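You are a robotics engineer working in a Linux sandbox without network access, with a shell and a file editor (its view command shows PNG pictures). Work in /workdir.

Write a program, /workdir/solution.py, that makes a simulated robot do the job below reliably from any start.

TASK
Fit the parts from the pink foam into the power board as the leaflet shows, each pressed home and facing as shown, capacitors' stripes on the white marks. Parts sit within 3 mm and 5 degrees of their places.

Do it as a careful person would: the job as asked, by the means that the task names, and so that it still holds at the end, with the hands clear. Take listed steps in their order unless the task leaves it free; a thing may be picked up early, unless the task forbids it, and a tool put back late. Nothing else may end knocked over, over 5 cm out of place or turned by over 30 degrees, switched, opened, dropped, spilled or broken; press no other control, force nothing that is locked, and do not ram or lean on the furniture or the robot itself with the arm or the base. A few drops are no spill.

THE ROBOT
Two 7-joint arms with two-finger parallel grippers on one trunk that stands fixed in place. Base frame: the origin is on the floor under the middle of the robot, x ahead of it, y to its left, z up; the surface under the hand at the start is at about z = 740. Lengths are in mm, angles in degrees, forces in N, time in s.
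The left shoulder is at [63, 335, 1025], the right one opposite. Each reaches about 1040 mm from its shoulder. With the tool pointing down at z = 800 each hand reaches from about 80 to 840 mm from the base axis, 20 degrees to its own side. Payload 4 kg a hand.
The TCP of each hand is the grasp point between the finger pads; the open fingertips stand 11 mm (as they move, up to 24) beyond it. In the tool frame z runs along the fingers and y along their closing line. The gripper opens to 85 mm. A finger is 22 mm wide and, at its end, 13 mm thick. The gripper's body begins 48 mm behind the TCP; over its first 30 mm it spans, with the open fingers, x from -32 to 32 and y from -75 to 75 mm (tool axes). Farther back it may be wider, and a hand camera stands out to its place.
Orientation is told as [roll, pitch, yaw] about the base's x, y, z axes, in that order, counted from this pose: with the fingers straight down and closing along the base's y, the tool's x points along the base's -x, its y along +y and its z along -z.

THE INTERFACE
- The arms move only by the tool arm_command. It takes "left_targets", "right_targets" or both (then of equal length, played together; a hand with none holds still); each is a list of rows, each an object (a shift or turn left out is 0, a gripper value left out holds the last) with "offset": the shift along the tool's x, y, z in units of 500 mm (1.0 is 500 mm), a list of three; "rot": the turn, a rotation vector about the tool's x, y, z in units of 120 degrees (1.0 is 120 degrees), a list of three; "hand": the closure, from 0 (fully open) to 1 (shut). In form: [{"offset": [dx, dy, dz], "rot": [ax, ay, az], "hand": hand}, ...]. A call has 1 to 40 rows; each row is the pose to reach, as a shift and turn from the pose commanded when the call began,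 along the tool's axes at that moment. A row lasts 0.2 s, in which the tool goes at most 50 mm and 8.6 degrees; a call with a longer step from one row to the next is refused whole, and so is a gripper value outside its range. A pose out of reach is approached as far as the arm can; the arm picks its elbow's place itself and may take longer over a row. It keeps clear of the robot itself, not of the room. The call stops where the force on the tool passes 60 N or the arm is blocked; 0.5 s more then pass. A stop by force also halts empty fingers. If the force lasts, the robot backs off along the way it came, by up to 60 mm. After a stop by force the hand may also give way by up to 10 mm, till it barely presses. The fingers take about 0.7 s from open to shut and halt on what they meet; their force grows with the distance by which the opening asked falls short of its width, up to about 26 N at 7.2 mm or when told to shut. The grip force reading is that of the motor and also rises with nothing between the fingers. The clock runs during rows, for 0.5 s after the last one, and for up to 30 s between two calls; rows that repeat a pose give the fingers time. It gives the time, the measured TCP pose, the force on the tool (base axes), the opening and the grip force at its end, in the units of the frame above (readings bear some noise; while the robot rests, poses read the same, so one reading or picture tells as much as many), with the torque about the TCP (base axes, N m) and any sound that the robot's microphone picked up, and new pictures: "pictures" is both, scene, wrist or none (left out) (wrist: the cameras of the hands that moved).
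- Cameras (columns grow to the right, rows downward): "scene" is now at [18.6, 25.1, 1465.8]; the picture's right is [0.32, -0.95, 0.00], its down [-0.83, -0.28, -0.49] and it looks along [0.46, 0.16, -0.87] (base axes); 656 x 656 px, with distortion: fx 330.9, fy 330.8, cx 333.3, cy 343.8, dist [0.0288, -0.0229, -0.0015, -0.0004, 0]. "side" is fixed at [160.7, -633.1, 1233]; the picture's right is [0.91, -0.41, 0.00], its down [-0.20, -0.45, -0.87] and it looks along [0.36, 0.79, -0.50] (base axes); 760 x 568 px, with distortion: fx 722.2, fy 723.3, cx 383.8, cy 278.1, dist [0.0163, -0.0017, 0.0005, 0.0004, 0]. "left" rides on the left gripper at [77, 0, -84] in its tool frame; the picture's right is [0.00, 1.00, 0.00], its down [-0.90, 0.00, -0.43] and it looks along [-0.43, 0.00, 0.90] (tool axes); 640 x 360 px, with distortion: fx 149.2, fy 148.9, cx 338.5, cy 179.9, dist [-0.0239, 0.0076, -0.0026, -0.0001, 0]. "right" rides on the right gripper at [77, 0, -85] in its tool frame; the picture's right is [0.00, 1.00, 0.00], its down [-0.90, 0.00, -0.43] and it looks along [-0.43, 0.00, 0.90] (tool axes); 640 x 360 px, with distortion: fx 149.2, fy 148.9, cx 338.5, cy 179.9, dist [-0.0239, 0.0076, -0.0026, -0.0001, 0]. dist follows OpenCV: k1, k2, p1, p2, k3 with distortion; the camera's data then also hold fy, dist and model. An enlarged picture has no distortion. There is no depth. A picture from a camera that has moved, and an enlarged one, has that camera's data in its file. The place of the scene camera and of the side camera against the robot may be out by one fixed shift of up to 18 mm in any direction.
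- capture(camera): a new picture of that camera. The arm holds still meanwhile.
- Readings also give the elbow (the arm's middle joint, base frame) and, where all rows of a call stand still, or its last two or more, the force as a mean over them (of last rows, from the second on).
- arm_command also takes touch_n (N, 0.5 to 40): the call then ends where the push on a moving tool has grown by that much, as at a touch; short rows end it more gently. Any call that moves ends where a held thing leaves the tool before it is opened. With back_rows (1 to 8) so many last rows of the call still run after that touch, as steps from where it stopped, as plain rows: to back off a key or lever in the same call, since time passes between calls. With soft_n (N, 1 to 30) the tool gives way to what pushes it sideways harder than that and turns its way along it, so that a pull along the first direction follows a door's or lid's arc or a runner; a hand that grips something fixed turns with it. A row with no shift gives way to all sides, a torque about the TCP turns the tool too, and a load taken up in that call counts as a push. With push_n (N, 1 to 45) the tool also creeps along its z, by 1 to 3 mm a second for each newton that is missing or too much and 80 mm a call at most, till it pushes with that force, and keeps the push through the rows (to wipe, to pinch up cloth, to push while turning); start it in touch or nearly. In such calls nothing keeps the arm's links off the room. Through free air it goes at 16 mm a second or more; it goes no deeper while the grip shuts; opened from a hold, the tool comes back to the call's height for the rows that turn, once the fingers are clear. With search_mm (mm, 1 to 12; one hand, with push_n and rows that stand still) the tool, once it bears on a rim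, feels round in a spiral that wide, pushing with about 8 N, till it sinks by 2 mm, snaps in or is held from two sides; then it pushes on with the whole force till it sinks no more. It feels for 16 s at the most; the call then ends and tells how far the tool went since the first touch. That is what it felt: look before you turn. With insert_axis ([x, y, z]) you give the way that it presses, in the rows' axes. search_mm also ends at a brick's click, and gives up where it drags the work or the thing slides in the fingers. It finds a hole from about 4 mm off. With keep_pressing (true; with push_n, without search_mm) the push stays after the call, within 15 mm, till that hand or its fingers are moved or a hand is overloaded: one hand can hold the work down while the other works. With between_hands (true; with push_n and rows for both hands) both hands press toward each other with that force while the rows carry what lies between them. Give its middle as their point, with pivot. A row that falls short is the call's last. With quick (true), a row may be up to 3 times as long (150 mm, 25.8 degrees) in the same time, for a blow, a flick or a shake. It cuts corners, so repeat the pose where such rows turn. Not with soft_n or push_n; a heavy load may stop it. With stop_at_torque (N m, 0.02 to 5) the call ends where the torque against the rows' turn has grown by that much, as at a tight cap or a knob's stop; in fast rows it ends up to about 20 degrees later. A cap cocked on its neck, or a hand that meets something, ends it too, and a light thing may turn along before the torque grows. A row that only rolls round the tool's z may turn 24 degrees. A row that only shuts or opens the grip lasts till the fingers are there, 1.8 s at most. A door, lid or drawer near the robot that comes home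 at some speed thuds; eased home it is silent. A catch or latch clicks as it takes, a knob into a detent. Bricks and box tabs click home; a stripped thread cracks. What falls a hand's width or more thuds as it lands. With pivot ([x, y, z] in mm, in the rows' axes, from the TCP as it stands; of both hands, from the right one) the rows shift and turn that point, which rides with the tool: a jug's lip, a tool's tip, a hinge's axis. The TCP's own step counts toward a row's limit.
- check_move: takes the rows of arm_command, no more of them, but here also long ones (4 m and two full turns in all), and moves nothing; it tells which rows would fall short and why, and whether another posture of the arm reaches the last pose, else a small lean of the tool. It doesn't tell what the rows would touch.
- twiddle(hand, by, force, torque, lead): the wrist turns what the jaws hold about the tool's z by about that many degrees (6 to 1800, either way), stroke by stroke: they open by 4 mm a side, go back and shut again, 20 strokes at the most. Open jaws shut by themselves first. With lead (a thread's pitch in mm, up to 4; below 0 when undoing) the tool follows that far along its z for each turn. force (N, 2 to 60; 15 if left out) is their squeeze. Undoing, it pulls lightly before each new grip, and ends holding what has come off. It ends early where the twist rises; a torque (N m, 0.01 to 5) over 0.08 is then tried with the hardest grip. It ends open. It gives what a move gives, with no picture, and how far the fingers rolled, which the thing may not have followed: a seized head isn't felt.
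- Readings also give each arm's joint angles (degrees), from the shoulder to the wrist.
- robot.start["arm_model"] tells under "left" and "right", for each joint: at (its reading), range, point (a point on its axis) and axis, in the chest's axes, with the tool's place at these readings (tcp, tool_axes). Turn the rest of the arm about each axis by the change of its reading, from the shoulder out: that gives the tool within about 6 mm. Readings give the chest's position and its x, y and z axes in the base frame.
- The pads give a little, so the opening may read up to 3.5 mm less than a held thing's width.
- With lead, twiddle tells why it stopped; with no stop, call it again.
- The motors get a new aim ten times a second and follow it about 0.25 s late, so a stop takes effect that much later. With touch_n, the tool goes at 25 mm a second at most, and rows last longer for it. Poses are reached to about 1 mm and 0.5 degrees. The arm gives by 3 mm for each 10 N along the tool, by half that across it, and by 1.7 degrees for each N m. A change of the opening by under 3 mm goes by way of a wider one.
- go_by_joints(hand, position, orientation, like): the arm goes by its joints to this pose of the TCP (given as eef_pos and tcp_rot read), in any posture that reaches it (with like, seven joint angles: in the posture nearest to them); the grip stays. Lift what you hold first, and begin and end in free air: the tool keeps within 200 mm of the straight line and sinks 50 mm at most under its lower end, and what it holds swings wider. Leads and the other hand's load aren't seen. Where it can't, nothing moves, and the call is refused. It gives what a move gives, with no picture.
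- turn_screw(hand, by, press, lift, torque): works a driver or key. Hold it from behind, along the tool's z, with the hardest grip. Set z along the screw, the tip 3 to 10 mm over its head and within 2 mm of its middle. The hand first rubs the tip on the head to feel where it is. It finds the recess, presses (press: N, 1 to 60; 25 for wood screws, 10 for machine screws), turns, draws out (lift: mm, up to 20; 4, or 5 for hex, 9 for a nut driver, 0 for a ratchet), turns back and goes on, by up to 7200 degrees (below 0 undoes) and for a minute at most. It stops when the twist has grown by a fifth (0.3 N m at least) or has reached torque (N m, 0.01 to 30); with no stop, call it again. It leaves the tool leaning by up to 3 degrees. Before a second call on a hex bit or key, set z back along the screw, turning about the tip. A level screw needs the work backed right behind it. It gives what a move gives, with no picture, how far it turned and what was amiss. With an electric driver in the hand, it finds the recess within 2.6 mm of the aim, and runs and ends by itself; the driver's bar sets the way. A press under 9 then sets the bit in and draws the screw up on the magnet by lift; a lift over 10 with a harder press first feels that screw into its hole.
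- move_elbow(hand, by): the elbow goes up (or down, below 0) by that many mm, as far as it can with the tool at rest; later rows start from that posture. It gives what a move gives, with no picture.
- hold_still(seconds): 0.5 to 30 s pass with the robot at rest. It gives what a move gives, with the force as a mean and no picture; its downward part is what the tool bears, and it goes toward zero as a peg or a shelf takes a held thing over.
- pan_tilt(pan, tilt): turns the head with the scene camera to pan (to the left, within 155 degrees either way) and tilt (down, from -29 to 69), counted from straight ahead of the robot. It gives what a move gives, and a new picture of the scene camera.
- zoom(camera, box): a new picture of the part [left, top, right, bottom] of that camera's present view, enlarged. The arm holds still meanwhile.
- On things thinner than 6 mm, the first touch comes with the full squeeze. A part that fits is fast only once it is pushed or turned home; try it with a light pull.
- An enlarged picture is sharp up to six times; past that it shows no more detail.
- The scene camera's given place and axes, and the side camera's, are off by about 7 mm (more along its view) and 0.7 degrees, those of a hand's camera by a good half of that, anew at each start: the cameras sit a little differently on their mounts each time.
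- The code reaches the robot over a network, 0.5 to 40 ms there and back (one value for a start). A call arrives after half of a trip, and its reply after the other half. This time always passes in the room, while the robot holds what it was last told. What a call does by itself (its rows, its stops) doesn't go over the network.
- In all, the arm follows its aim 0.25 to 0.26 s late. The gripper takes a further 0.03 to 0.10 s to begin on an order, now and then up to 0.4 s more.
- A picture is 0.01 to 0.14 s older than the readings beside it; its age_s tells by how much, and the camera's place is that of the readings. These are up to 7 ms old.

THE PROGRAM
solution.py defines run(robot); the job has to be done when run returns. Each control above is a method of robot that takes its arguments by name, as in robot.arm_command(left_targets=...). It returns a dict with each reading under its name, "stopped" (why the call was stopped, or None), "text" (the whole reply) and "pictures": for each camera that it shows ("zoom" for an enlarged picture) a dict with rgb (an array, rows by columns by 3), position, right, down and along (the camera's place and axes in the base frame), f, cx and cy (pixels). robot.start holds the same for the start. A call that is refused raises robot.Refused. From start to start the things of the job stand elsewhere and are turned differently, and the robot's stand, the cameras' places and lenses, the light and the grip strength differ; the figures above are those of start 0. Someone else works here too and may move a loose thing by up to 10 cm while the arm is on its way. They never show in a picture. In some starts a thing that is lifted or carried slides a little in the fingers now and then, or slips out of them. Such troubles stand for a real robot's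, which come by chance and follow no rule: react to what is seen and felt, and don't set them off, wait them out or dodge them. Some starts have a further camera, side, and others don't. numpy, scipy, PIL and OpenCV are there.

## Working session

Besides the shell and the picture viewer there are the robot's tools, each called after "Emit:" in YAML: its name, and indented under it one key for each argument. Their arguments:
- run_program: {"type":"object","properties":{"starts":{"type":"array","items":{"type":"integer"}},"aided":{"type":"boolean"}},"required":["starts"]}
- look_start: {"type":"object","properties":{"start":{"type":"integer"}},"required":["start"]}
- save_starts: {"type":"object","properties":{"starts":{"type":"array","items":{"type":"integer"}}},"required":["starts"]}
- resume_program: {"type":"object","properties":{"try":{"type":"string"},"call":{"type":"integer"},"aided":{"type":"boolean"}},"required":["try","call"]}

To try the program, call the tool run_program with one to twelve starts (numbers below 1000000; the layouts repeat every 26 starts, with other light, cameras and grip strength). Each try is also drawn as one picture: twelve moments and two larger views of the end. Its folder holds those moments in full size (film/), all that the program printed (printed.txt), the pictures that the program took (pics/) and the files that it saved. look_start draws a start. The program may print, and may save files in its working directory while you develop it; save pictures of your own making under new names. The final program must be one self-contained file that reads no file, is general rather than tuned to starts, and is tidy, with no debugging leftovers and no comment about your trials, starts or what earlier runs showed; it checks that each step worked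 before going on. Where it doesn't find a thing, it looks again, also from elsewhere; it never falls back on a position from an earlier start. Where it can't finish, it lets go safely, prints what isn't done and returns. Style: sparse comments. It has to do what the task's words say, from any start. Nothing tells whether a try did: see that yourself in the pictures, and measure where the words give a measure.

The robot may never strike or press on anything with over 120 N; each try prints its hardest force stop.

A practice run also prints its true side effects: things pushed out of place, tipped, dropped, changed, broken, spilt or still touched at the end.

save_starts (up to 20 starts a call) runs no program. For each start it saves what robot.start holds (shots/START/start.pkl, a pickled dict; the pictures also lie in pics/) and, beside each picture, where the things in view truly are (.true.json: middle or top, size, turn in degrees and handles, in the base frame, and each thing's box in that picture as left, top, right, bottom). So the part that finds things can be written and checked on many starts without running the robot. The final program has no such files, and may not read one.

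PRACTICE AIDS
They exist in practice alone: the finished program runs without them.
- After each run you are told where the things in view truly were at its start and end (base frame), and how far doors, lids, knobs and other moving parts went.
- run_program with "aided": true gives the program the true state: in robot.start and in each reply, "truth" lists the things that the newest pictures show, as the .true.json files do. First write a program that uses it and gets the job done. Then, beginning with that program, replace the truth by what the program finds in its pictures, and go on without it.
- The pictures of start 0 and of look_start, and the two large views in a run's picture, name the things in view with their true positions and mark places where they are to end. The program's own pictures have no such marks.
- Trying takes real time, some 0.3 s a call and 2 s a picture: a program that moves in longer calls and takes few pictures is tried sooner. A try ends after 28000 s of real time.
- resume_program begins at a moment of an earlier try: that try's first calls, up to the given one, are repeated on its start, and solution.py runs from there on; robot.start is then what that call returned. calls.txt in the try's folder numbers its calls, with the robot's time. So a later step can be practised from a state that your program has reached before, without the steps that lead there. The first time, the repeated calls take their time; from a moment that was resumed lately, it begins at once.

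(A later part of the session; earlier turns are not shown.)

```bash
cd /workdir && cat src/c_world.py src/e_grasp.py
```

```text
# ---------------------------------------------------------------- the bench

TABLE, FOAM_RISE, BOARD_RISE, PLATE_RISE, TALLEST = 740, 13, 30, 8, 150
BOARD_SIZE, PLATE_SIZE = (250, 180), (274, 204)
LEAFLET_WIDTH, LEAFLET_LEAN = 420, 30
SLOTS = [(KINDS[key], np.array([x, y, 0.0])) for step in STEPS for key, x, y in step]


class Part:
    def __init__(self, kind, pose, score=1.0):
        self.kind, self.pose, self.score, self.failed = kind, pose, score, []

    @property
    def middle(self):
        return self.pose(self.kind.middle)

    @property
    def hull(self):
        return self.kind.hull.placed(self.pose)

    def overlaps(self, other):
        if np.linalg.norm(self.middle - other.middle) > self.kind.radius + other.kind.radius:
            return False
        shares = [np.mean(a.hull.distance(b.pose(b.kind.skin[::7])) < -1) for a, b in ((self, other), (other, self))]
        return max(shares) > 0.12


def disc(radius):
    return cv2.getStructuringElement(cv2.MORPH_ELLIPSE, (2 * radius + 1,) * 2)


def find_face(views, ground, z):
    """Pose and size of the largest level face of a colour, or None."""
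    grid = Grid((500, 0), 650, 2)
    votes, seen = (sum(view.flatten(mask(view.rgb).astype(np.float32), grid, z) for view in views)
                   for mask in (ground, lambda rgb: rgb[..., 0] >= 0))
    mask = cv2.morphologyEx((votes > 0.5 * seen + 1e-3).astype(np.uint8), cv2.MORPH_CLOSE, np.ones((3, 3)))
    outlines = cv2.findContours(cv2.morphologyEx(mask, cv2.MORPH_OPEN, np.ones((5, 5))), cv2.RETR_EXTERNAL,
                                cv2.CHAIN_APPROX_NONE)[0]
    outline = max(outlines, key=cv2.contourArea, default=None)
    if outline is None or cv2.contourArea(outline) * grid.step ** 2 < 25000:
        return None
    edge, tries = grid.at(outline[:, 0, 1], outline[:, 0, 0]), []
    for yaw in cv2.minAreaRect(outline)[2] + np.arange(-4, 4, 0.25):
        depths = edge @ turn(Z, yaw)[:2, :2] @ np.c_[np.eye(2), -np.eye(2)]
        sides = np.array([np.median(depth[depth > depth.max() - 14]) for depth in depths.T])
        tries.append((np.abs(depths - sides).min(1).clip(max=3).sum(), yaw, sides))
    _, yaw, sides = min(tries, key=lambda result: result[0])
    return Pose(z * Z, turn(Z, yaw)).along((*(sides[:2] - sides[2:]) / 2, 0)), sides[:2] + sides[2:] + grid.step


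def register(moving, fixed):
    """The level pose that lays one set of points best on another."""
    a, b = (points[:, 0] + 1j * points[:, 1] for points in (moving, fixed))
    spin = np.vdot(a - a.mean(), b - b.mean())
    R = turn(Z, np.degrees(np.angle(spin)))
    return Pose(fixed.mean(0) - R @ moving.mean(0), R)


class Bench:
    """Where everything is."""

    def __init__(self):
        self.table, self.grid = TABLE, Grid((480, 0), (420, 720), 2)
        self.tall = np.zeros(self.grid.shape, np.float32)
        self.floor, self.bare = self.tall + TABLE, self.tall == 0
        self.foam = self.foam_size = self.board = None
        self.loose, self.fitted, self.phantoms = [], {}, []

    def set_board(self, board):
        self.board = board
        self.fixtures = [block(*self.foam_size + 6, (-FOAM_RISE, 0), 'ground').placed(self.foam),
                         block(*BOARD_SIZE, (-3, 0), 'ground').placed(board),
                         block(*PLATE_SIZE, (-BOARD_RISE, PLATE_RISE - BOARD_RISE), 'ground').placed(board)]
        self.faces = [block(*self.foam_size, (-0.1, 0), 'ground').placed(self.foam), self.fixtures[1]]
        self.floor = np.full(self.grid.shape, self.table, np.float32)
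        for solid in self.fixtures[::-1]:
            corners = ((solid.corners[:, :2] - self.grid.low) / self.grid.step * 16).astype(np.int32)
            cv2.fillConvexPoly(self.floor, cv2.convexHull(corners), solid.corners[:, 2].max(), shift=4)
        for index, part in self.fitted.items():
            part.pose = self.slot(index)

    @property
    def parts(self):
        return self.loose + list(self.fitted.values())

    def slot(self, index):
        return self.board.along(SLOTS[index][1])

    def empty_holes(self):
        return np.vstack([place + np.pad(kind.pins, ((0, 0), (0, 1)))
                          for index, (kind, place) in enumerate(SLOTS) if index not in self.fitted])

    def relief(self, without=None, unknown=True):
        """The height of everything but one part, for each cell."""
        heights = np.maximum(self.floor, self.table + unknown * self.tall)
        for part in self.parts:
            if part is not without:
                points = part.pose(part.kind.skin)
                np.maximum.at(heights, self.grid.cells(points), points[:, 2])
        return heights

    def skyline(self):
        """The height that a travelling hand keeps above."""
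        return cv2.dilate(np.maximum(self.relief() + 8, self.table + 45), disc(5))

    def headroom(self, points, heights):
        return (points[:, 2] - heights[self.grid.cells(points)]).min()

    def obstacles(self, part):
        """Points on all that is around a part."""
        heights, points = self.relief(part), self.grid.points()
        near = np.linalg.norm(points - part.middle * [1, 1, 0], axis=-1) < 130
        drops = heights - cv2.erode(heights, np.ones((3, 3)))
        walls = [points[near & (drops > 3)] + (heights - share * drops)[near & (drops > 3)][:, None] * Z
                 for share in (0.25, 0.5, 0.75)]
        return np.vstack([points[near] + heights[near][:, None] * Z] + walls)

    def free_spots(self, shoulders):
        """A few places on the foam that have room and that both arms reach, with their costs."""
        points, spots = self.grid.points(self.foam.p[2]), []
        room = cv2.distanceTransform((self.relief() <= self.floor).astype(np.uint8), cv2.DIST_L2, 3) * self.grid.step
        edge = (self.foam_size / 2 - np.abs(self.foam.inv()(points)[..., :2])).min(-1)
        far = np.max([np.linalg.norm((points - shoulder)[..., :2], axis=-1) for shoulder in shoulders], 0)
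        costs = np.where(edge > 30, 0.3 * np.maximum(far, 600) - np.minimum(room, 65) - np.minimum(edge, 55) - edge / 20, 1e6)
        for _ in range(4):
            cell = np.unravel_index(costs.argmin(), costs.shape)
            spots.append((costs[cell], points[cell]))
            costs[np.linalg.norm(points - points[cell], axis=-1) < 45] = 1e6
        return spots

    def place_board(self, views, doubt):
        """Finds the board by the holes that are still empty. Its turn is known to within doubt."""
        empty = self.empty_holes()
        dots = np.vstack([view.on_level(find_dots(view, self.board.p, printed_board), self.board.p[2])
                          for view in views])
        distinct = dots[np.unique(np.rint(dots / 3), axis=0, return_index=True)[1]]
        tries = [(yaw, *best_shift(Pose(self.board.p, turn(Z, yaw))(empty)[:, :2], distinct[:, :2], 30, 2.5))
                 for yaw in heading(self.board.R[:, 0]) + np.arange(-doubt, doubt, 1.5)]
        yaw, shift, _ = max(tries, key=lambda result: result[2])
        pose = Pose(self.board.p + [*shift, 0], turn(Z, yaw))
        for tolerance in (2.5, 1.5, 1):
            gaps, nearest = cKDTree(pose(empty)).query(dots)
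            good = gaps < tolerance
            if len(set(nearest[good])) < 0.6 * len(empty):
                raise Trouble('the holes of the board were not recognised')
            pose = register(empty[nearest[good]], dots[good])
        self.set_board(pose)

    def sights(self, kind, views, spot, slack=6, without=None, most=4):
        views = sorted((view for view in views if view.shows(spot, 4)), key=lambda view: -view.scale(spot))
        near = [part.hull for part in self.parts if part is not without and np.linalg.norm(part.middle - spot) < 70]
        return [Sight(view, kind, spot, slack, near + self.faces) for view in views[:most]]

    def search(self, kind, sights, spot):
        return search(kind, sights, spot, lambda points: self.floor[self.grid.cells(points)])[0]

    def plugged(self, part):
        """Whether a part's pins may stick in the foam."""
        return part.pose.R[2, 2] > 0.75 and (np.abs(self.foam.inv()(part.pose.p)) < (*self.foam_size / 2 + 3, 4)).all()

    def unsunk(self, kind, pose):
        """A pose raised by the little that it reaches into the ground."""
        points = pose(kind.skin[kind.skin[:, 2] > 0])
        return pose.moved(np.clip(self.floor[self.grid.cells(points)].min() - points[:, 2].min(), 0, 2) * Z)

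    def rests(self, part):
        """From 1 down: how well a part lies on the ground."""
        points = part.pose(part.kind.skin)
        gaps = points[:, 2] - self.floor[self.grid.cells(points)]
        sunk = -np.percentile(gaps[part.kind.skin[:, 2] > 0], 3)
        return 0.4 + 0.6 * np.exp(-(max(gaps.min() - 2, sunk - 2, 0) / 4) ** 2)


class Survey:
    """Finds the loose parts, and whatever else stands about, in views of the whole bench."""

    def __init__(self, bench, views):
        self.bench, self.views, self.grid = bench, views, bench.grid
        self.grounds = self.ground_pixels()
        self.background = surroundings(np.vstack([view.rgb[mask][::50] for view, mask in zip(views, self.grounds)]))

    def ground_pixels(self):
        """For each view, the pixels that show the bare table, foam or board."""
        bench, angles = self.bench, np.linspace(0, 2 * np.pi, 200)
        ring = bench.foam(np.c_[np.cos(angles), np.sin(angles), -np.ones(200)] * [*bench.foam_size / 2 + 60, FOAM_RISE])
        samples = [view.rgb[tuple(view.project(ring[view.shows(ring)]).astype(int).T[::-1])] for view in self.views]
        usual, masks = np.log(np.median(np.vstack(samples), 0) + 8).astype(np.float32), []
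        for view in self.views:
            red, green, blue = cv2.split(np.log(blur(view.rgb, 1) + np.float32(8)) - usual)
            table = (np.abs(red - green) < 0.13) & (np.abs(blue - green) < 0.13) & (green > -0.9)
            foam, board = (view.silhouette([face]) for face in bench.faces)
            ground = table | foam & pinkish(view.rgb) | board & orange(view.rgb)
            masks.append(ground & ~view.silhouette(view.covers, 12))
        return masks

    def carve(self, rises):
        """Bounds the height of unknown things: the way to any bit of ground that is seen is free."""
        known = self.bench.fixtures + [part.hull for part in self.bench.parts]
        masks = [cv2.erode((ground | view.silhouette(known, 5)).astype(np.uint8), disc(2))
                 for view, ground in zip(self.views, self.grounds)]
        lowest = np.full(self.grid.shape, TALLEST, np.float32)
        for rise in rises[::-1]:
            for view, mask in zip(self.views, masks):
                lowest[view.flatten(mask, self.grid, self.bench.table + rise) > 0] = rise
        return lowest

    def map_obstacles(self):
        lowest = self.carve(range(0, TALLEST, 10))
        bare = cv2.morphologyEx((lowest == 0).astype(np.uint8), cv2.MORPH_OPEN, disc(3)) > 0
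        ahead = np.indices(self.grid.shape)[1] - np.percentile(bare.argmax(1)[bare.any(1)], 30)
        tall = cv2.dilate(np.where((cv2.medianBlur(lowest, 5) > 30) & (ahead > 6), lowest, 0), disc(2))
        self.bench.tall, self.bench.bare = self.with_leaflet(tall), bare

    def with_leaflet(self, tall):
        """The leaflet leans back from the straightest stretch of what stands behind the foam."""
        cells, depths, lines = self.grid.points() - self.bench.foam.p, np.arange(100, 450, 2), []
        front = cells[np.arange(len(tall)), ((tall > 0) & (cells[..., 0] > 0)).argmax(1)]
        for yaw in np.arange(-30, 30, 0.5):
            near = (np.abs(front @ turn(Z, yaw)[:, 0] - depths[:, None]) < 3).astype(np.float32)
            shares = cv2.blur(near, (LEAFLET_WIDTH // self.grid.step, 1), borderType=cv2.BORDER_CONSTANT)
            depth, row = np.unravel_index(shares.argmax(), shares.shape)
            lines.append((shares.max(), yaw, depths[depth], front[row] @ turn(Z, yaw)[:, 1]))
        share, yaw, depth, middle = max(lines)
        behind, aside, _ = np.moveaxis(cells @ turn(Z, yaw) - (depth, middle, 0), -1, 0)
        ramp = np.clip(behind / np.tan(np.radians(LEAFLET_LEAN)), 0, 2 * TALLEST)
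        return np.where((share > 0.6) & (np.abs(aside) < LEAFLET_WIDTH / 2 + 18) & (behind > -20), ramp, tall)

    def openness(self, lowest, kind):
        """For each cell, how likely a place it is for a part: ringed by ground, and with nothing over it."""
        reach = int(kind.radius / self.grid.step)
        ring = (disc(reach + 5) - np.pad(disc(reach), 5)).astype(np.float32)
        share = cv2.filter2D((lowest < 10).astype(np.float32), -1, ring / ring.sum())
        off = self.grid.points() - self.bench.foam.p
        covered = cv2.dilate(cv2.medianBlur(lowest, 3), disc(4)) == TALLEST
        covered &= (off[..., 0] > 0) | (np.abs(off[..., 1]) > 260)
        on_board = cv2.dilate((self.bench.floor > self.bench.table + 20).astype(np.uint8), disc(6)) > 0
        return (0.3 + 0.7 * share) ** 2 * np.where(covered, 0.4, np.where(on_board, 0.6, 1))

    def unexplained(self, view):
        """The pixels that show no hand, no known part, no bare board and no dark rim of the foam or the board."""
        bench = self.bench
        rims = view.silhouette(bench.fixtures[::2], 2) & ~view.silhouette(bench.faces) & (view.rgb[..., 1] < 70)
        rims |= view.silhouette(bench.faces[1:], 3) & orange(view.rgb)
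        return ~(rims | view.silhouette(view.covers + [part.hull for part in bench.parts], 3))

    def blots(self, kind, clear, openness):
        """The places where the views agree on a blot of a kind's colours and size, and their strengths."""
        grid, levels = Grid(self.bench.foam.p + 60 * Y, (330, 520), 3), self.bench.table + np.array([7, 16, 26, 38])
        table = [likeness(np.s_[:], paints, self.background).clip(0, 1) for paints in (kind.paints[:1], kind.paints)]
        table, total = np.pad(np.array([*table, np.ones_like(table[0])], np.float32).T, ((0, 1), (0, 0))), 0
        for view, mask in zip(self.views, clear):
            image = cv2.resize(np.take(table, np.where(mask, view.bins, len(table) - 1)[::2, ::2], 0), view.size)
            total = total + np.array([view.flatten(image, grid, z) for z in levels])
        cells, wide, strengths = self.grid.cells(grid.points()), 0.3 * kind.radius / grid.step, []
        for share, z in zip(total[..., :2] / (total[..., 2:] + 0.3), levels):
            contrast = (blur(share, wide) - blur(share, 3 * wide)).clip(0)
            strengths.append(np.sqrt(contrast.prod(-1)) * openness[cells] * (z > self.bench.floor[cells] - 2))
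        best, level = np.max(strengths, 0), np.argmax(strengths, 0)
        rows, columns = np.nonzero((best == cv2.dilate(best, disc(int(wide + 2)))) & (best > 0.02))
        order = np.argsort(-best[rows, columns])
        return zip(np.c_[grid.at(rows, columns), levels[level[rows, columns]]][order], best[rows, columns][order])

    def find_parts(self):
        """Fits models at the likeliest places, then at the places that these leave unexplained."""
        bench, tries, tried = self.bench, [], 2 * self.bench.phantoms
        wanted = [kind for k, (kind, _) in enumerate(SLOTS) if k not in bench.fitted]
        for part in bench.loose:
            sights = bench.sights(part.kind, self.views, part.middle, without=part)
            if sights:
                pose, score = refine(part.kind, sights, part.pose, (1, 1, 1, 3, 3, 3), bands=(2.0, 1.4))
                tries += [part] if score > 0.15 else []
                part.score = score
        bench.loose = list(tries)
        for least in (0.15, 0.1, 0.1, 0.06, 0.03):
            lowest, clear = self.carve([3, 30, 45, 60, 90]), [self.unexplained(view) for view in self.views]
            for kind in dict.fromkeys(wanted):
                missing = wanted.count(kind) - sum(part.kind is kind and part.score > 2 * least for part in bench.loose)
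                if not missing and (least < 0.1 or all(p.score > 0.3 for p in bench.loose if p.kind is kind)):
                    continue
                openness = self.openness(lowest, kind)
                spots = [spot for spot, strength in self.blots(kind, clear, openness)
                         if (missing or strength > 0.15) and
                         sum(other is kind and np.linalg.norm(spot - place) < 8 for other, place in tried) < 2]
                for spot in spots[:missing + 1]:
                    tried.append((kind, spot))
                    sights = bench.sights(kind, self.views, spot, 10)
                    if sights:
                        part = Part(kind, *refine(kind, sights, bench.search(kind, sights, spot), bands=(2.0, 1.4)))
                        part.score *= openness[self.grid.cells(part.middle)] * bench.rests(part)
                        tries.append(part)
            bench.loose, left = [], list(wanted)
            for part in sorted(tries, key=lambda part: -part.score * part.kind.radius ** 0.5):
                if part.score > least and part.kind in left and not any(map(part.overlaps, bench.parts)):
                    left.remove(part.kind)
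                    bench.loose.append(part)


# ---------------------------------------------------------------- grasps

PAD, HOVER, STROKE = 11, 45, 20


def lip(kind):
    """How much of a part's top the giving hand leaves to the taking one."""
    return np.clip(0.4 * kind.height, 5.5, 9) + 1.5


def contact(points, tip):
    """How pads that end at z = tip meet points in the tool's frame: the middle, the width and how poor it is."""
    under = points[(np.abs(points[:, 0]) < PAD - 1) & (points[:, 2] < tip - 1)]
    if len(under) < 12:
        return 0, 0, np.inf
    ends = under[:, 1].min(), under[:, 1].max()
    patches = [under[np.abs(under[:, 1] - y) < 0.5][:, ::2] for y in ends]
    first, last = np.max([p.min(0) for p in patches], 0), np.min([p.max(0) for p in patches], 0)
    bite, length, centre = tip - first[1], last[0] - first[0], points[:, 0].mean()
    lever = max(first[0] - centre, centre - last[0], 0)
    poor = max(9 - bite, 0) / 5 + max(10 - length, 0) / 8 + lever / 10
    return np.mean(ends), np.ptp(ends), poor if bite > 3 and (last > first - 0.8).all() else np.inf


def seated(kind, hold, opening):
    """The pose that a part takes in the tool's frame when the pads squeeze it."""
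    axes = np.vstack([hold.R.T, -hold.R.T])
    across = axes[axes[:, 1].argmax()]
    if kind.rolls and abs(hold.R[1, 2]) < 0.7:
        across = Y - hold.R[1, 2] * hold.R[:, 2]
    hold = hold.turned(align(across, Y), hold(kind.middle))
    return hold.moved(-contact(hold(kind.skin), fingertip(opening))[0] * Y)


def resting(kind, hold):
    """The side on which a held part can lie with the least lean of the tool, as a direction in the tool's frame."""
    top = hold.R[:, 2]
    sides = [sign * axis for axis in hold.R.T[:2] for sign in (1, -1)]
    if kind.rolls:
        sides = [Z - top[2] * top] if abs(top[2]) < 0.99 else [X, -X]
    if len(kind.pins) > 2:
        sides.append(-top)
    return unit(max(sides, key=lambda side: unit(side)[2] - 2 * abs(unit(side)[1]) - 0.01 * side[0]))


class Grasp:
    """A way to take a part. Its role is to 'fit' it, to 'give' it to the other hand or to 'move' it."""

    def __init__(self, arm, role, part, pose, width, opening, cost):
        self.arm, self.role, self.part, self.hold = arm, role, part, pose.inv() @ part.pose
        self.width, self.opening, self.cost = width, opening, cost

    @property
    def pose(self):
        return self.part.pose @ self.hold.inv()

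    @property
    def hover(self):
        return self.pose.along(-HOVER * Z)


def orientations(part):
    """The turns of the tool in which the pads meet a part squarely, from above."""
    x, y, top = part.pose.R.T
    closings = [x, y]
    if part.kind.rolls:
        level = unit(np.cross(top, Z)) if abs(top[2]) < 0.99 else x
        closings = [turn(top, a) @ level for a in (range(0, 180, 20) if abs(top[2]) > 0.8 else (0,))]
    for closing, start in [(closing, top) for closing in closings] + [(top, x)]:
        if abs(closing[2]) < 0.65:
            for pitch, side in itertools.product(range(0, 360, 15), (1, -1)):
                along = turn(closing, pitch) @ start
                if angle(along, -Z) < 50:
                    yield np.c_[np.cross(side * closing, along), side * closing, along]


def roles(part, R):
    """What a grasp with this turn of the tool is good for, and at what cost."""
    hold = Pose(R=R.T @ part.pose.R)
    top, lean = hold.R[:, 2], angle(R[:, 2], -Z) / 25
    off_top, endwise = angle(top, -Z), abs(top[1]) > 0.9
    if not endwise and off_top < 31:
        yield 'fit', lean + off_top / 30
    if not endwise and off_top > 89 and top[0] < 0.01:
        yield 'give', lean + (off_top - 90) / 60
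    yield 'move', 3 + lean + 2 * endwise + max(angle(resting(part.kind, hold), Z) - 45, 0) / 8


def place_fingers(part, R, role, obstacles):
    """The best place of the pads for a turn of the tool: its cost, pose, width and opening."""
    kind, frame = part.kind, Pose(part.middle, R)
    endwise = abs(R[:, 1] @ part.pose.R[:, 2]) > 0.9
    own = frame.inv()(part.pose(kind.skin[endwise | (kind.skin[:, 2] > 0)]))
    deepest = own[:, 2].min() + (min(14, kind.height - 6) if role == 'fit' else 22)
    span = own[own[:, 2] < deepest + 2, 1]
    frame, own = frame.along((span.max() + span.min()) / 2 * Y), own - (span.max() + span.min()) / 2 * Y
    others = frame.inv()(obstacles)
    others = others[(np.abs(others[:, :2]) < 139).all(1)]
    depths = np.full((280, 280), 1e3)
    np.minimum.at(depths, tuple((others[:, :2] + 140.5).astype(int).T), others[:, 2])

    slides = np.arange(int(own[:, 0].min()) - 6, own[:, 0].max() + 7, 1).astype(int)
    tips = np.full(len(slides), min(deepest, own[:, 2].max() + 3))
    if role == 'give':
        top = R.T @ part.pose.R[:, 2]
        spare = kind.height - lip(kind) - kind.middle[2] - top[0] * slides - PAD * abs(top[0])
        tips = np.minimum(tips, spare / max(top[2], 1e-3))

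    best = (np.inf,)
    for play, doubt in ((5, 0), (3, 0.7), (1.5, 2)):
        if best[0] <= doubt:
            break
        width, limits = np.ptp(span), tips
        for index, (xs, ys, zs) in enumerate(hand_boxes(width + 2 * play, width)[:11]):
            side, below = (play / 2, 1.5) if index < 4 else (play + 1, 4)
            left, right = (np.array([xs, ys]) + [-side, side] + 140.5).astype(int).T
            profile = depths[:, left[1]:right[1] + 1].min(1)
            lows = np.array([profile[left[0] + slide:right[0] + slide + 1].min() for slide in slides])
            limits = np.minimum(limits, lows - zs[1] - below + fingertip(width))
        for slide, tip in zip(slides, limits):
            _, held, poor = contact(own - slide * X, tip)
            cost = doubt + poor + abs(slide) / 50
            if cost < best[0] and held > width - (1 if endwise else 7):
                best = cost, frame.along((slide, 0, tip - fingertip(held))), held, width + 2 * play
    return best


def drags(bench, part):
    """Strokes that draw a part into the open with the shut fingertips on its back: their costs and first poses."""
    relief, own, points = bench.relief(part), part.pose(part.kind.skin), hand_points(0, step=3)
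    free = bench.bare & (relief < own[:, 2].min() + 5)
    room = cv2.distanceTransform(free.astype(np.uint8), cv2.DIST_L2, 3) * bench.grid.step
    relief = cv2.dilate(relief, disc(1))
    for yaw, ahead in itertools.product(range(0, 360, 15), range(0, 17, 2)):
        frame = upright(part.middle, yaw).along(ahead * Y)
        local, way = frame.inv()(own), frame.R[:, 1]
        back = local[(np.abs(local[:, :2]) < (PAD - 1, 6)).all(1), 2].min(initial=99)
        start = frame.along((back - fingertip(0)) * Z)
        if min(bench.headroom(start(points) + gone * way, relief) for gone in np.linspace(0, STROKE, 4)) > 2:
            gaps = [np.percentile(room[bench.grid.cells(own + share * STROKE * way)], 5) for share in (0.3, 0.6, 1)]
            slope = back - local[:, 2].min()
            yield ahead + 3 * slope + 3 * way @ unit(part.middle - bench.foam.p) - np.minimum(gaps, 20).sum(), start


def taking(kind, pose, across, side):
    """The pose and width with which a hand takes a part by its top, with its x along a given line."""
    x = side * unit(across)
    z = unit(x * (x @ pose.R[:, 2]) - pose.R[:, 2])
    frame = Pose(pose(kind.middle * [1, 0, 0] + (kind.height - lip(kind) + 1.5) * Z), np.c_[x, np.cross(z, x), z])
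    frame = frame.along(frame.inv()(pose(kind.middle)) * X)
    middle, width, _ = contact(frame.inv()(pose(kind.skin)), 0)
    return frame.along((0, middle, -fingertip(width))), width
```

```bash
cd /workdir && cat src/a_geom.py src/b_view.py src/b_z_models.py
```

```text
"""Fits the parts of the power board in the leaflet's order.

Lying parts are picked from above by the right hand and handed to the left one, which takes them by
their top, sets their pins in the holes and presses them home. All poses come from the hand cameras,
by fitting small solid models to the pictures. Lengths are in mm, angles in degrees.
"""
import itertools
from functools import cached_property

import cv2
import numpy as np
from scipy import ndimage
from scipy.optimize import least_squares
from scipy.spatial import ConvexHull, cKDTree
from scipy.spatial.distance import cdist
from scipy.spatial.transform import Rotation

cv2.setNumThreads(1)

X, Y, Z = np.eye(3)
TOOL_DOWN = np.diag([-1.0, 1.0, -1.0])


class Trouble(Exception):
    """A step did not work."""


class Lost(Trouble):
    """A thing is not where it was thought to be."""


def unit(v):
    v = np.asarray(v, float)
    return v / np.maximum(np.linalg.norm(v, axis=-1, keepdims=True), 1e-9)


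def turn(axis, degrees):
    x, y, z = axis
    k = np.array([[0, -z, y], [z, 0, -x], [-y, x, 0]])
    a = np.radians(degrees)
    return np.eye(3) + np.sin(a) * k + (1 - np.cos(a)) * k @ k


def rotvec(R):
    return Rotation.from_matrix(R).as_rotvec(degrees=True)


def from_rotvec(w):
    return Rotation.from_rotvec(w, degrees=True).as_matrix()


def angle(a, b):
    return np.degrees(np.arccos(np.clip(unit(a) @ unit(b), -1, 1)))


def heading(v):
    return np.degrees(np.arctan2(v[1], v[0]))


def wrap(degrees):
    return (degrees + 180) % 360 - 180


def align(a, b):
    """The least rotation that takes direction a to b."""
    axis = np.cross(a, b)
    if np.linalg.norm(axis) < 1e-8:
        axis = np.cross(a, X if abs(unit(a)[0]) < 0.9 else Y)
    return turn(unit(axis), angle(a, b))


class Pose:
    def __init__(self, p=(0, 0, 0), R=np.eye(3)):
        self.p, self.R = np.array(p, float), np.array(R, float)

    def __matmul__(self, other):
        return Pose(self.p + self.R @ other.p, self.R @ other.R)

    def __call__(self, points):
        return np.asarray(points, float) @ self.R.T + self.p

    def inv(self):
        return Pose(-self.R.T @ self.p, self.R.T)

    def moved(self, d):
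        return Pose(self.p + d, self.R)

    def along(self, d):
        return Pose(self.p + self.R @ np.asarray(d, float), self.R)

    def turned(self, R, about):
        return Pose(about + R @ (self.p - about), R @ self.R)

    def gap(self, other):
        return np.linalg.norm(self.p - other.p), np.linalg.norm(rotvec(self.R.T @ other.R))


def upright(p, yaw, pitch=0.0):
    """A tool pose that points down, pitched about its closing line."""
    return Pose(p, turn(Z, yaw) @ turn(Y, pitch) @ TOOL_DOWN)


# ---------------------------------------------------------------- pictures

class Lens:
    """How a camera really sits on its mount, against what is told."""

    def __init__(self):
        self.fix, self.gain = Pose(), 1.0


class View:
    def __init__(self, picture, lens, covers=()):
        self.rgb, self.lens, self.covers = picture['rgb'], lens, list(covers)
        axes = Rotation.from_matrix(np.array([picture['right'], picture['down'], picture['along']]).T)
        self.told = Pose(picture['position'], axes.as_matrix())
        self.f, self.centre = picture['f'], np.array([picture['cx'], picture['cy']])
        self.size = np.array(self.rgb.shape[1::-1])

    @property
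    def pose(self):
        return self.told @ self.lens.fix

    @cached_property
    def bins(self):
        return colour_bins(self.rgb).astype(np.uint16)

    @property
    def matrix(self):
        f, back = self.f * self.lens.gain, self.pose.inv()
        return np.array([[f, 0, self.centre[0]], [0, f, self.centre[1]], [0, 0, 1]]) @ np.c_[back.R, back.p]

    def project(self, points):
        M = self.matrix
        q = np.asarray(points, float) @ M[:, :3].T + M[:, 3]
        return q[..., :2] / np.maximum(q[..., 2:], 1e-3)

    def shows(self, points, margin=0):
        uv = self.project(points)
        return ((uv >= margin) & (uv <= self.size - 1 - margin)).all(-1)

    def rays(self, uv):
        xy = (np.asarray(uv, float) - self.centre) / (self.f * self.lens.gain)
        return np.concatenate([xy, np.ones_like(xy[..., :1])], -1) @ self.pose.R.T

    def on_level(self, uv, z):
        rays, eye = self.rays(uv), self.pose.p
        return eye + rays * (z - eye[2]) / np.minimum(rays[..., 2:], -1e-3)

    def scale(self, point):
        """Pixels per mm at a point."""
        return self.f / max(self.pose.inv()(point)[2], 1)

    def silhouette(self, solids, margin=0):
        """The pixels that the solids take up."""
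        mask = np.zeros(self.rgb.shape[:2], np.uint8)
        for solid in solids:
            ahead = solid.corners[self.pose.inv()(solid.corners)[:, 2] > 10]
            if len(ahead) > 2:
                cv2.fillConvexPoly(mask, cv2.convexHull(self.project(ahead).astype(np.int32)), 1)
        return cv2.dilate(mask, np.ones((2 * margin + 1,) * 2)) > 0

    def flatten(self, image, grid, z):
        """An image of this view as it lies on a level, with 0 where nothing is seen."""
        to_grid = np.array([[grid.step, 0, grid.low[0]], [0, grid.step, grid.low[1]], [0, 0, z], [0, 0, 1]])
        H = self.matrix @ to_grid
        flat = cv2.warpPerspective(image, H, grid.shape[::-1], flags=cv2.INTER_LINEAR | cv2.WARP_INVERSE_MAP)
        flat[H[2, 0] * np.arange(grid.shape[1]) + H[2, 1] * np.arange(grid.shape[0])[:, None] + H[2, 2] <= 0] = 0
        return flat


def stitch(pictures):
    """One picture from several enlarged ones that a camera took from one place."""
    f = min(picture['f'] for picture in pictures)
    spans = np.array([(np.array([(0, 0), picture['rgb'].shape[1::-1]]) - (picture['cx'], picture['cy'])) * f / picture['f']
                      for picture in pictures])
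    low, size = spans[:, 0].min(0), (spans[:, 1].max(0) - spans[:, 0].min(0)).astype(int)
    total = 0
    for picture, span in zip(pictures, spans):
        rows, columns = (np.minimum(np.arange(n), np.arange(n)[::-1]) + 1.0 for n in picture['rgb'].shape[:2])
        weight = np.outer(rows, columns).astype(np.float32)[..., None]
        shift = np.c_[np.eye(2) * f / picture['f'], span[0] - low]
        total = total + cv2.warpAffine(np.dstack([picture['rgb'] * weight, weight]), shift, tuple(size.tolist()))
    rgb = np.rint(total[..., :3] / np.maximum(total[..., 3:], 1e-6)).astype(np.uint8)
    return dict(pictures[0], rgb=rgb, f=f, cx=-low[0], cy=-low[1])


class Grid:
    """Cells on the table: columns run along x, rows along y."""

    def __init__(self, centre, reach, step):
        self.low, self.step = np.asarray(centre[:2]) - reach, step
        self.shape = tuple(int(n) for n in (np.ones(2) * reach * 2 / step + 1)[::-1])

    def points(self, z=0.0):
        rows, columns = np.indices(self.shape)
        return np.dstack([self.at(rows, columns), np.broadcast_to(z, self.shape)])

    def at(self, rows, columns):
        return self.low + self.step * np.stack([columns, rows], -1)

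    def cells(self, points):
        index = np.rint((np.asarray(points)[..., :2] - self.low) / self.step).astype(int)
        return np.clip(index[..., 1], 0, self.shape[0] - 1), np.clip(index[..., 0], 0, self.shape[1] - 1)


def hue_mask(rgb, low, high, saturation, value=40):
    h, s, v = cv2.split(cv2.cvtColor(rgb, cv2.COLOR_RGB2HSV))
    return ((h.astype(int) * 2 - low) % 360 <= (high - low) % 360) & (s >= saturation) & (v >= value)


def pinkish(rgb):
    return hue_mask(rgb, 335, 14, 30, 110) & ~hue_mask(rgb, 335, 14, 150)


def orange(rgb):
    return hue_mask(rgb, 22, 44, 140, 70)


def printed_board(rgb):
    return orange(rgb) | (rgb.min(-1) > 0.7 * rgb.max(-1)) & (rgb[..., 0] > 110)


def find_dots(view, centre, ground):
    """Pixels of the small dark holes in a level face of the given colour."""
    grid = Grid(centre, 160, 0.4)
    red = view.flatten(view.rgb[..., 0].astype(np.float32), grid, centre[2])
    plain = view.flatten(ground(view.rgb).astype(np.float32), grid, centre[2])
    blur = lambda image, mm: cv2.GaussianBlur(image, (0, 0), mm / grid.step)
    dark = 1 - blur(red, 0.8) / (blur(red, 2.5) + 1)
    ring = np.hypot(*np.mgrid[-10:11, -10:11]) * grid.step
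    ring = ((ring > 2.8) & (ring < 4)).astype(np.float32)
    ringed = cv2.filter2D(plain, -1, ring / ring.sum()) > 0.6
    rows, columns = np.nonzero((dark == cv2.dilate(dark, np.ones((7, 7)))) & (dark > 0.2) & ringed)
    found = []
    for r, c in zip(rows, columns):
        patch = dark[r - 1:r + 2, c - 1:c + 2]
        if patch.shape != (3, 3):
            continue
        slope = np.array([patch[1, 2] - patch[1, 0], patch[2, 1] - patch[0, 1]]) / 2
        cross = (patch[2, 2] + patch[0, 0] - patch[0, 2] - patch[2, 0]) / 4
        bend = np.array([[patch[1] @ [1, -2, 1], cross], [cross, patch[:, 1] @ [1, -2, 1]]])
        if np.linalg.det(bend) > 0.19 * np.trace(bend) ** 2:
            found.append([*(grid.at(r, c) - np.linalg.solve(bend, slope) * grid.step), centre[2]])
    found = np.reshape(found, (-1, 3))
    return view.project(found[view.shows(found, 8)])


def best_shift(moving, fixed, reach, tolerance):
    """The shift that lays most of the moving points on fixed ones, and how many."""
    shifts = (fixed[None] - moving[:, None]).reshape(-1, 2)
    shifts = shifts[np.linalg.norm(shifts, axis=1) < reach]
    if not len(shifts):
        return np.zeros(2), 0
    near = np.linalg.norm(shifts[None] - shifts[:, None], axis=2) / tolerance
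    best = np.clip(1 - near ** 2, 0, 1).sum(1).argmax()
    return shifts[near[best] < 1].mean(0), int((near[best] < 1).sum())


def calibrate(views, centre, ground):
    """Finds the mount of a camera from the holes of one face, seen from all sides. Gives the face's height."""
    lens, dots = views[0].lens, [find_dots(view, centre, ground) for view in views]

    def spots(x):
        lens.fix, lens.gain = Pose(x[:3], from_rotvec(x[3:6])), 1 + x[6] / 100
        return [view.on_level(uv, centre[2] + x[7])[:, :2] for view, uv in zip(views, dots)]

    def misses(x, groups):
        points = np.vstack(spots(x))
        counts = np.bincount(groups)
        means = np.c_[np.bincount(groups, points[:, 0]), np.bincount(groups, points[:, 1])] / counts[:, None]
        return (points - means[groups])[counts[groups] > 1].ravel()

    x, usual = np.zeros(8), np.array([4, 4, 4, 0.5, 0.5, 0.5, 0.2, 15])
    for reach, tolerance in ((20, 2.4), (5, 1.5), (1, 0.8)):
        known, groups = np.zeros((0, 2)), []
        for points in spots(x):
            for point in points + best_shift(points, known, reach, tolerance)[0]:
                gaps = np.linalg.norm(known - point, axis=1)
                if len(gaps) and gaps.min() < tolerance:
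                    groups.append(gaps.argmin())
                else:
                    groups.append(len(known))
                    known = np.vstack([known, point])
        groups = np.array(groups, int)
        if len(groups) - len(known) < 30:
            spots(np.zeros(8))
            raise Trouble('too few holes were seen to calibrate a camera')
        x = least_squares(lambda x: np.r_[misses(x, groups), 0.15 * x / usual], x, loss='cauchy',
                          f_scale=tolerance / 4).x
    spots(x)
    return centre[2] + x[7]


# ---------------------------------------------------------------- models

PIN = 6.0

# Each paint: its colour in good light, its darkest shade and its gloss.
PAINTS = {
    'white': ((245, 238, 222), 0.35, 8), 'beige': ((222, 200, 146), 0.33, 12), 'yellow': ((205, 176, 38), 0.55, 26),
    'red': ((175, 51, 42), 0.52, 27), 'cyan': ((45, 141, 169), 0.42, 28), 'blue': ((40, 64, 140), 0.45, 21),
    'green': ((42, 92, 54), 0.42, 15), 'lime': ((58, 156, 80), 0.45, 16), 'black': ((55, 50, 48), 0.28, 12),
    'copper': ((186, 79, 26), 0.18, 5), 'brown': ((66, 42, 35), 0.42, 14), 'metal': ((214, 211, 204), 0.22, 30),
}


class Solid:
    """A convex body of one paint."""

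    def __init__(self, corners, paint=None, planes=None):
        self.corners, self.paint = np.asarray(corners, float), paint
        self.planes = np.unique(ConvexHull(corners).equations.round(5), axis=0) if planes is None else planes

    def placed(self, pose):
        normals = self.planes[:, :3] @ pose.R.T
        return Solid(pose(self.corners), self.paint, np.c_[normals, self.planes[:, 3] - normals @ pose.p])

    def distance(self, points):
        """At most the distance of the points from the body; below 0 inside."""
        return (points @ self.planes[:, :3].T + self.planes[:, 3]).max(-1)


def block(xs, ys, zs, paint=None, bevel=0.0):
    spans = np.array([(-s / 2, s / 2) if np.isscalar(s) else s for s in (xs, ys, zs)], float)
    signs = np.array(list(itertools.product((-1, 1), repeat=3)))
    halves = np.abs(spans[:, 1] - spans[:, 0]) / 2 - bevel * (1 - np.eye(3))
    return Solid(spans.mean(1) + (signs[:, None] * halves).reshape(-1, 3), paint)


def lathe(profile, paint, pose=Pose(), angles=np.arange(0, 360, 15)):
    a = np.radians(angles)
    return Solid(pose(np.vstack([np.c_[r * np.cos(a), r * np.sin(a), 0 * a + z] for r, z in profile])), paint)


def plain_box(width, depth, height, paint, bevel):
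    return [block(width, depth, (0, height), paint, bevel)]


def printed_box(width, depth, height, paint, ink):
    lines = [block(width * share, (y - depth / 20, y + depth / 20), (height - 0.5, height + 0.1), ink)
             for share, y in ((0.7, -0.22 * depth), (0.42, 0), (0.7, 0.22 * depth))]
    return plain_box(width, depth, height, paint, 0.9) + lines


def socket(width, paint):
    walls = [block(width, (s * 4.2, s * 5), (2, 13), paint) for s in (-1, 1)]
    ends = [block((s * (width / 2 - 0.8), s * width / 2), 10, (2, 13), paint) for s in (-1, 1)]
    return [block(width, 10, (0, 2), paint), block(width - 1.6, 8.4, (2, 8), 'black')] + walls + ends


def can(width, height, paint):
    r = width / 2
    stripe = [(r + 0.1, 0.12 * height), (r + 0.1, height - 0.8), (r - 0.7, height + 0.1), (0.78 * r, height + 0.1)]
    return [lathe([(r - 0.6, 0), (r, 0.8), (r, height - 0.9), (r - 0.8, height)], paint),
            lathe([(0.76 * r, height - 1), (0.76 * r, height + 0.15)], 'metal'),
            lathe(stripe, 'white', angles=np.linspace(151, 209, 5))]


def choke():
    coil = lathe([(8.6, -9.5), (8.6, 9.5)], 'copper', Pose((0, 0, 12.6), turn(Y, 90)), np.arange(0, 360, 20))
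    ends = [block((s * 9, s * 13), 18, (3, 23.5), 'black') for s in (-1, 1)]
    return ends + [block(26, 18, (0, 4.3), 'black'), block(26, 6.8, (21, 25), 'black'),
                   block(1.4, 17.8, (3, 21.7), 'black'), coil]


def transformer(width, depth, height, paint):
    return [block(0.645 * width, 0.91 * depth, (2, height), paint, 1.6 + width / 36),
            block(0.74 * width, depth, (0, 3.6 + width / 36), 'black'),
            block(width - 0.4, 0.5 * depth, (0, 0.885 * height), 'black', 0.7),
            block(width, 0.26 * depth, (0.13 * height, 0.885 * height + 0.3), paint),
            block(0.44 * width, (-0.38 * depth, -0.165 * depth), (height - 1, height + 0.15), 'white')]


def heat_sink():
    fins = [block((x - 0.55, x + 0.55), (1, 9.3), (0, 33), 'metal') for x in np.linspace(-19.3, 19.3, 7)]
    screw = lathe([(2.3, 5.5), (2.3, 7.2)], 'metal', Pose((0, 0, 17.6), turn(X, 90)), np.arange(0, 360, 45))
    return [block(39.7, (-1, 1.6), (0, 33), 'metal'), block(15, (-6, -1), (2, 22.5), 'black'), screw] + fins


def skin(solids, step):
    """Points spread over the outside of some solids."""
    points = []
    for solid in solids:
        low, high = solid.corners.min(0), solid.corners.max(0)
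        ticks = [np.linspace(a, b, int((b - a) / step) + 2) for a, b in zip(low, high)]
        lattice = np.stack(np.meshgrid(*ticks), -1).reshape(-1, 3)
        out = lattice @ solid.planes[:, :3].T + solid.planes[:, 3]
        lattice -= out.max(1, keepdims=True) * solid.planes[out.argmax(1), :3]
        points.append(lattice[(np.abs(out.max(1)) < 0.5 * step) & (solid.distance(lattice) < 0.3)])
    points = np.vstack(points)
    return points[np.min([solid.distance(points) for solid in solids], 0) > -0.2]


class Kind:
    """A sort of part. Its frame is that of the board, with the origin under its body when it is home."""

    def __init__(self, name, body, pins, faces=False, rolls=False):
        self.name, self.faces, self.rolls = name, faces, rolls
        self.pins = np.array([(-pins / 2, 0), (pins / 2, 0)] if np.isscalar(pins) else pins, float)
        legs = [lathe([(0.15, -PIN), (0.65, 1.3 - PIN), (0.65, 0.5)], 'metal', Pose((*pin, 0)), np.arange(0, 360, 60))
                for pin in self.pins]
        self.solids, self.marks = body + legs, [solid for solid in body if np.ptp(solid.corners[:, 2]) < 0.7]
        corners = np.vstack([solid.corners for solid in body])
        self.low, self.high = corners.min(0), corners.max(0)
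        self.height = round(self.high[2])
        self.hull = Solid(np.vstack([solid.corners for solid in self.solids]))
        self.middle = (self.low + self.high) / 2
        self.radius = np.linalg.norm(self.hull.corners - self.middle, axis=1).max()
        self.paints = list(dict.fromkeys(solid.paint for solid in self.solids))
        self.skin = skin(self.solids, 1.4)
        self.stencils = None


KINDS = {
    'AC': Kind('mains connector', socket(14, 'white'), 8),
    'DC': Kind('output connector', socket(22, 'beige'), 16),
    'C4': Kind('film capacitor', printed_box(24, 9, 17, 'red', 'white'), 20),
    'CX': Kind('mains capacitor', printed_box(22, 11, 18, 'yellow', 'yellow'), 15),
    'BD': Kind('rectifier', printed_box(26, 6, 20, 'black', 'white'), 18),
    'RY': Kind('relay', printed_box(20, 15, 20, 'cyan', 'white'), 12),
    'C2': Kind('green capacitor', can(16, 25, 'green'), 7.5, faces=True, rolls=True),
    'C3': Kind('blue capacitor', can(13, 21, 'blue'), 5, faces=True, rolls=True),
    'LF': Kind('line choke', choke(), 18),
    'T1': Kind('main transformer', transformer(44, 48, 32, 'yellow'), [(-12, -20), (12, -20), (0, 20)], faces=True),
    'T2': Kind('standby transformer', transformer(23, 22, 20, 'lime'), 13, faces=True),
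    'HS': Kind('heat sink', heat_sink(), 30, faces=True),
    'C1': Kind('bulk capacitor', can(29.7, 40, 'brown'), 10, faces=True, rolls=True),
}

# The places on the board, in the order of the leaflet's steps.
STEPS = [
    [('AC', -103, -62), ('DC', 104, 20)],
    [('C4', -50, -20), ('CX', -64, -62), ('CX', -98, 20)],
    [('BD', -50, 62), ('RY', -18, -62)],
    [('C3', 68, -62), ('C3', 102, -62), ('C2', 66, -20), ('C2', 102, -20), ('C2', 66, 20)],
    [('LF', -98, -20), ('LF', -98, 62)],
    [('T2', 28, -62), ('T1', 12, 0)],
    [('HS', 5, 62), ('HS', 75, 62)],
    [('C1', -48, 20)],
]


def fingertip(opening):
    """How far the fingers reach beyond the TCP."""
    return np.sqrt(57.5 ** 2 - (opening / 2 - 5.5) ** 2) - 33


def hand_boxes(opening, width=None):
    """The spans in x, y and z of the pieces of a hand, while it closes from the opening to the width."""
    width = opening if width is None else width
    inner, outer, tip = width / 2, opening / 2, fingertip(width)
    finger = [(11, inner, outer + 7.5, tip - 38, tip), (8, outer + 7, outer + 13.5, tip - 40, tip - 5),
              (14, inner + 2, outer + 18, tip - 50, tip - 36), (20, 0, outer + 35, -80, tip - 45)]
    boxes = [((-x, x), sorted((s * a, s * b)), (back, front)) for x, a, b, back, front in finger for s in (-1, 1)]
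    boxes += [((-38, 38), (-42, 42), (-140, -48)), ((30, 98), (-14, 14), (-130, -72)),
              ((-58, -30), (-25, 25), (-120, -75)), ((-45, 82), (-48, 48), (-170, -138)),
              ((-50, 50), (-50, 50), (-330, -170))]
    return np.array(boxes, float)


def hand_solids(opening):
    """What a hand hides from a camera."""
    boxes = hand_boxes(opening)[:9]
    boxes[6, 1, 1], boxes[7, 1, 0], boxes[8, 0] = -opening / 2 - 2, opening / 2 + 2, (-32, 32)
    return [block(*box) for box in boxes]


def hand_points(opening, boxes=np.s_[:], step=9):
    points = []
    for box in hand_boxes(opening)[boxes]:
        ticks = [np.linspace(a, b, int((b - a) / (step if box[2, 1] > -100 else 3 * step)) + 2) for a, b in box]
        lattice = np.stack(np.meshgrid(*ticks), -1).reshape(-1, 3)
        points.append(lattice[(lattice[..., None] == box).any((1, 2))])
    return np.vstack(points)
```

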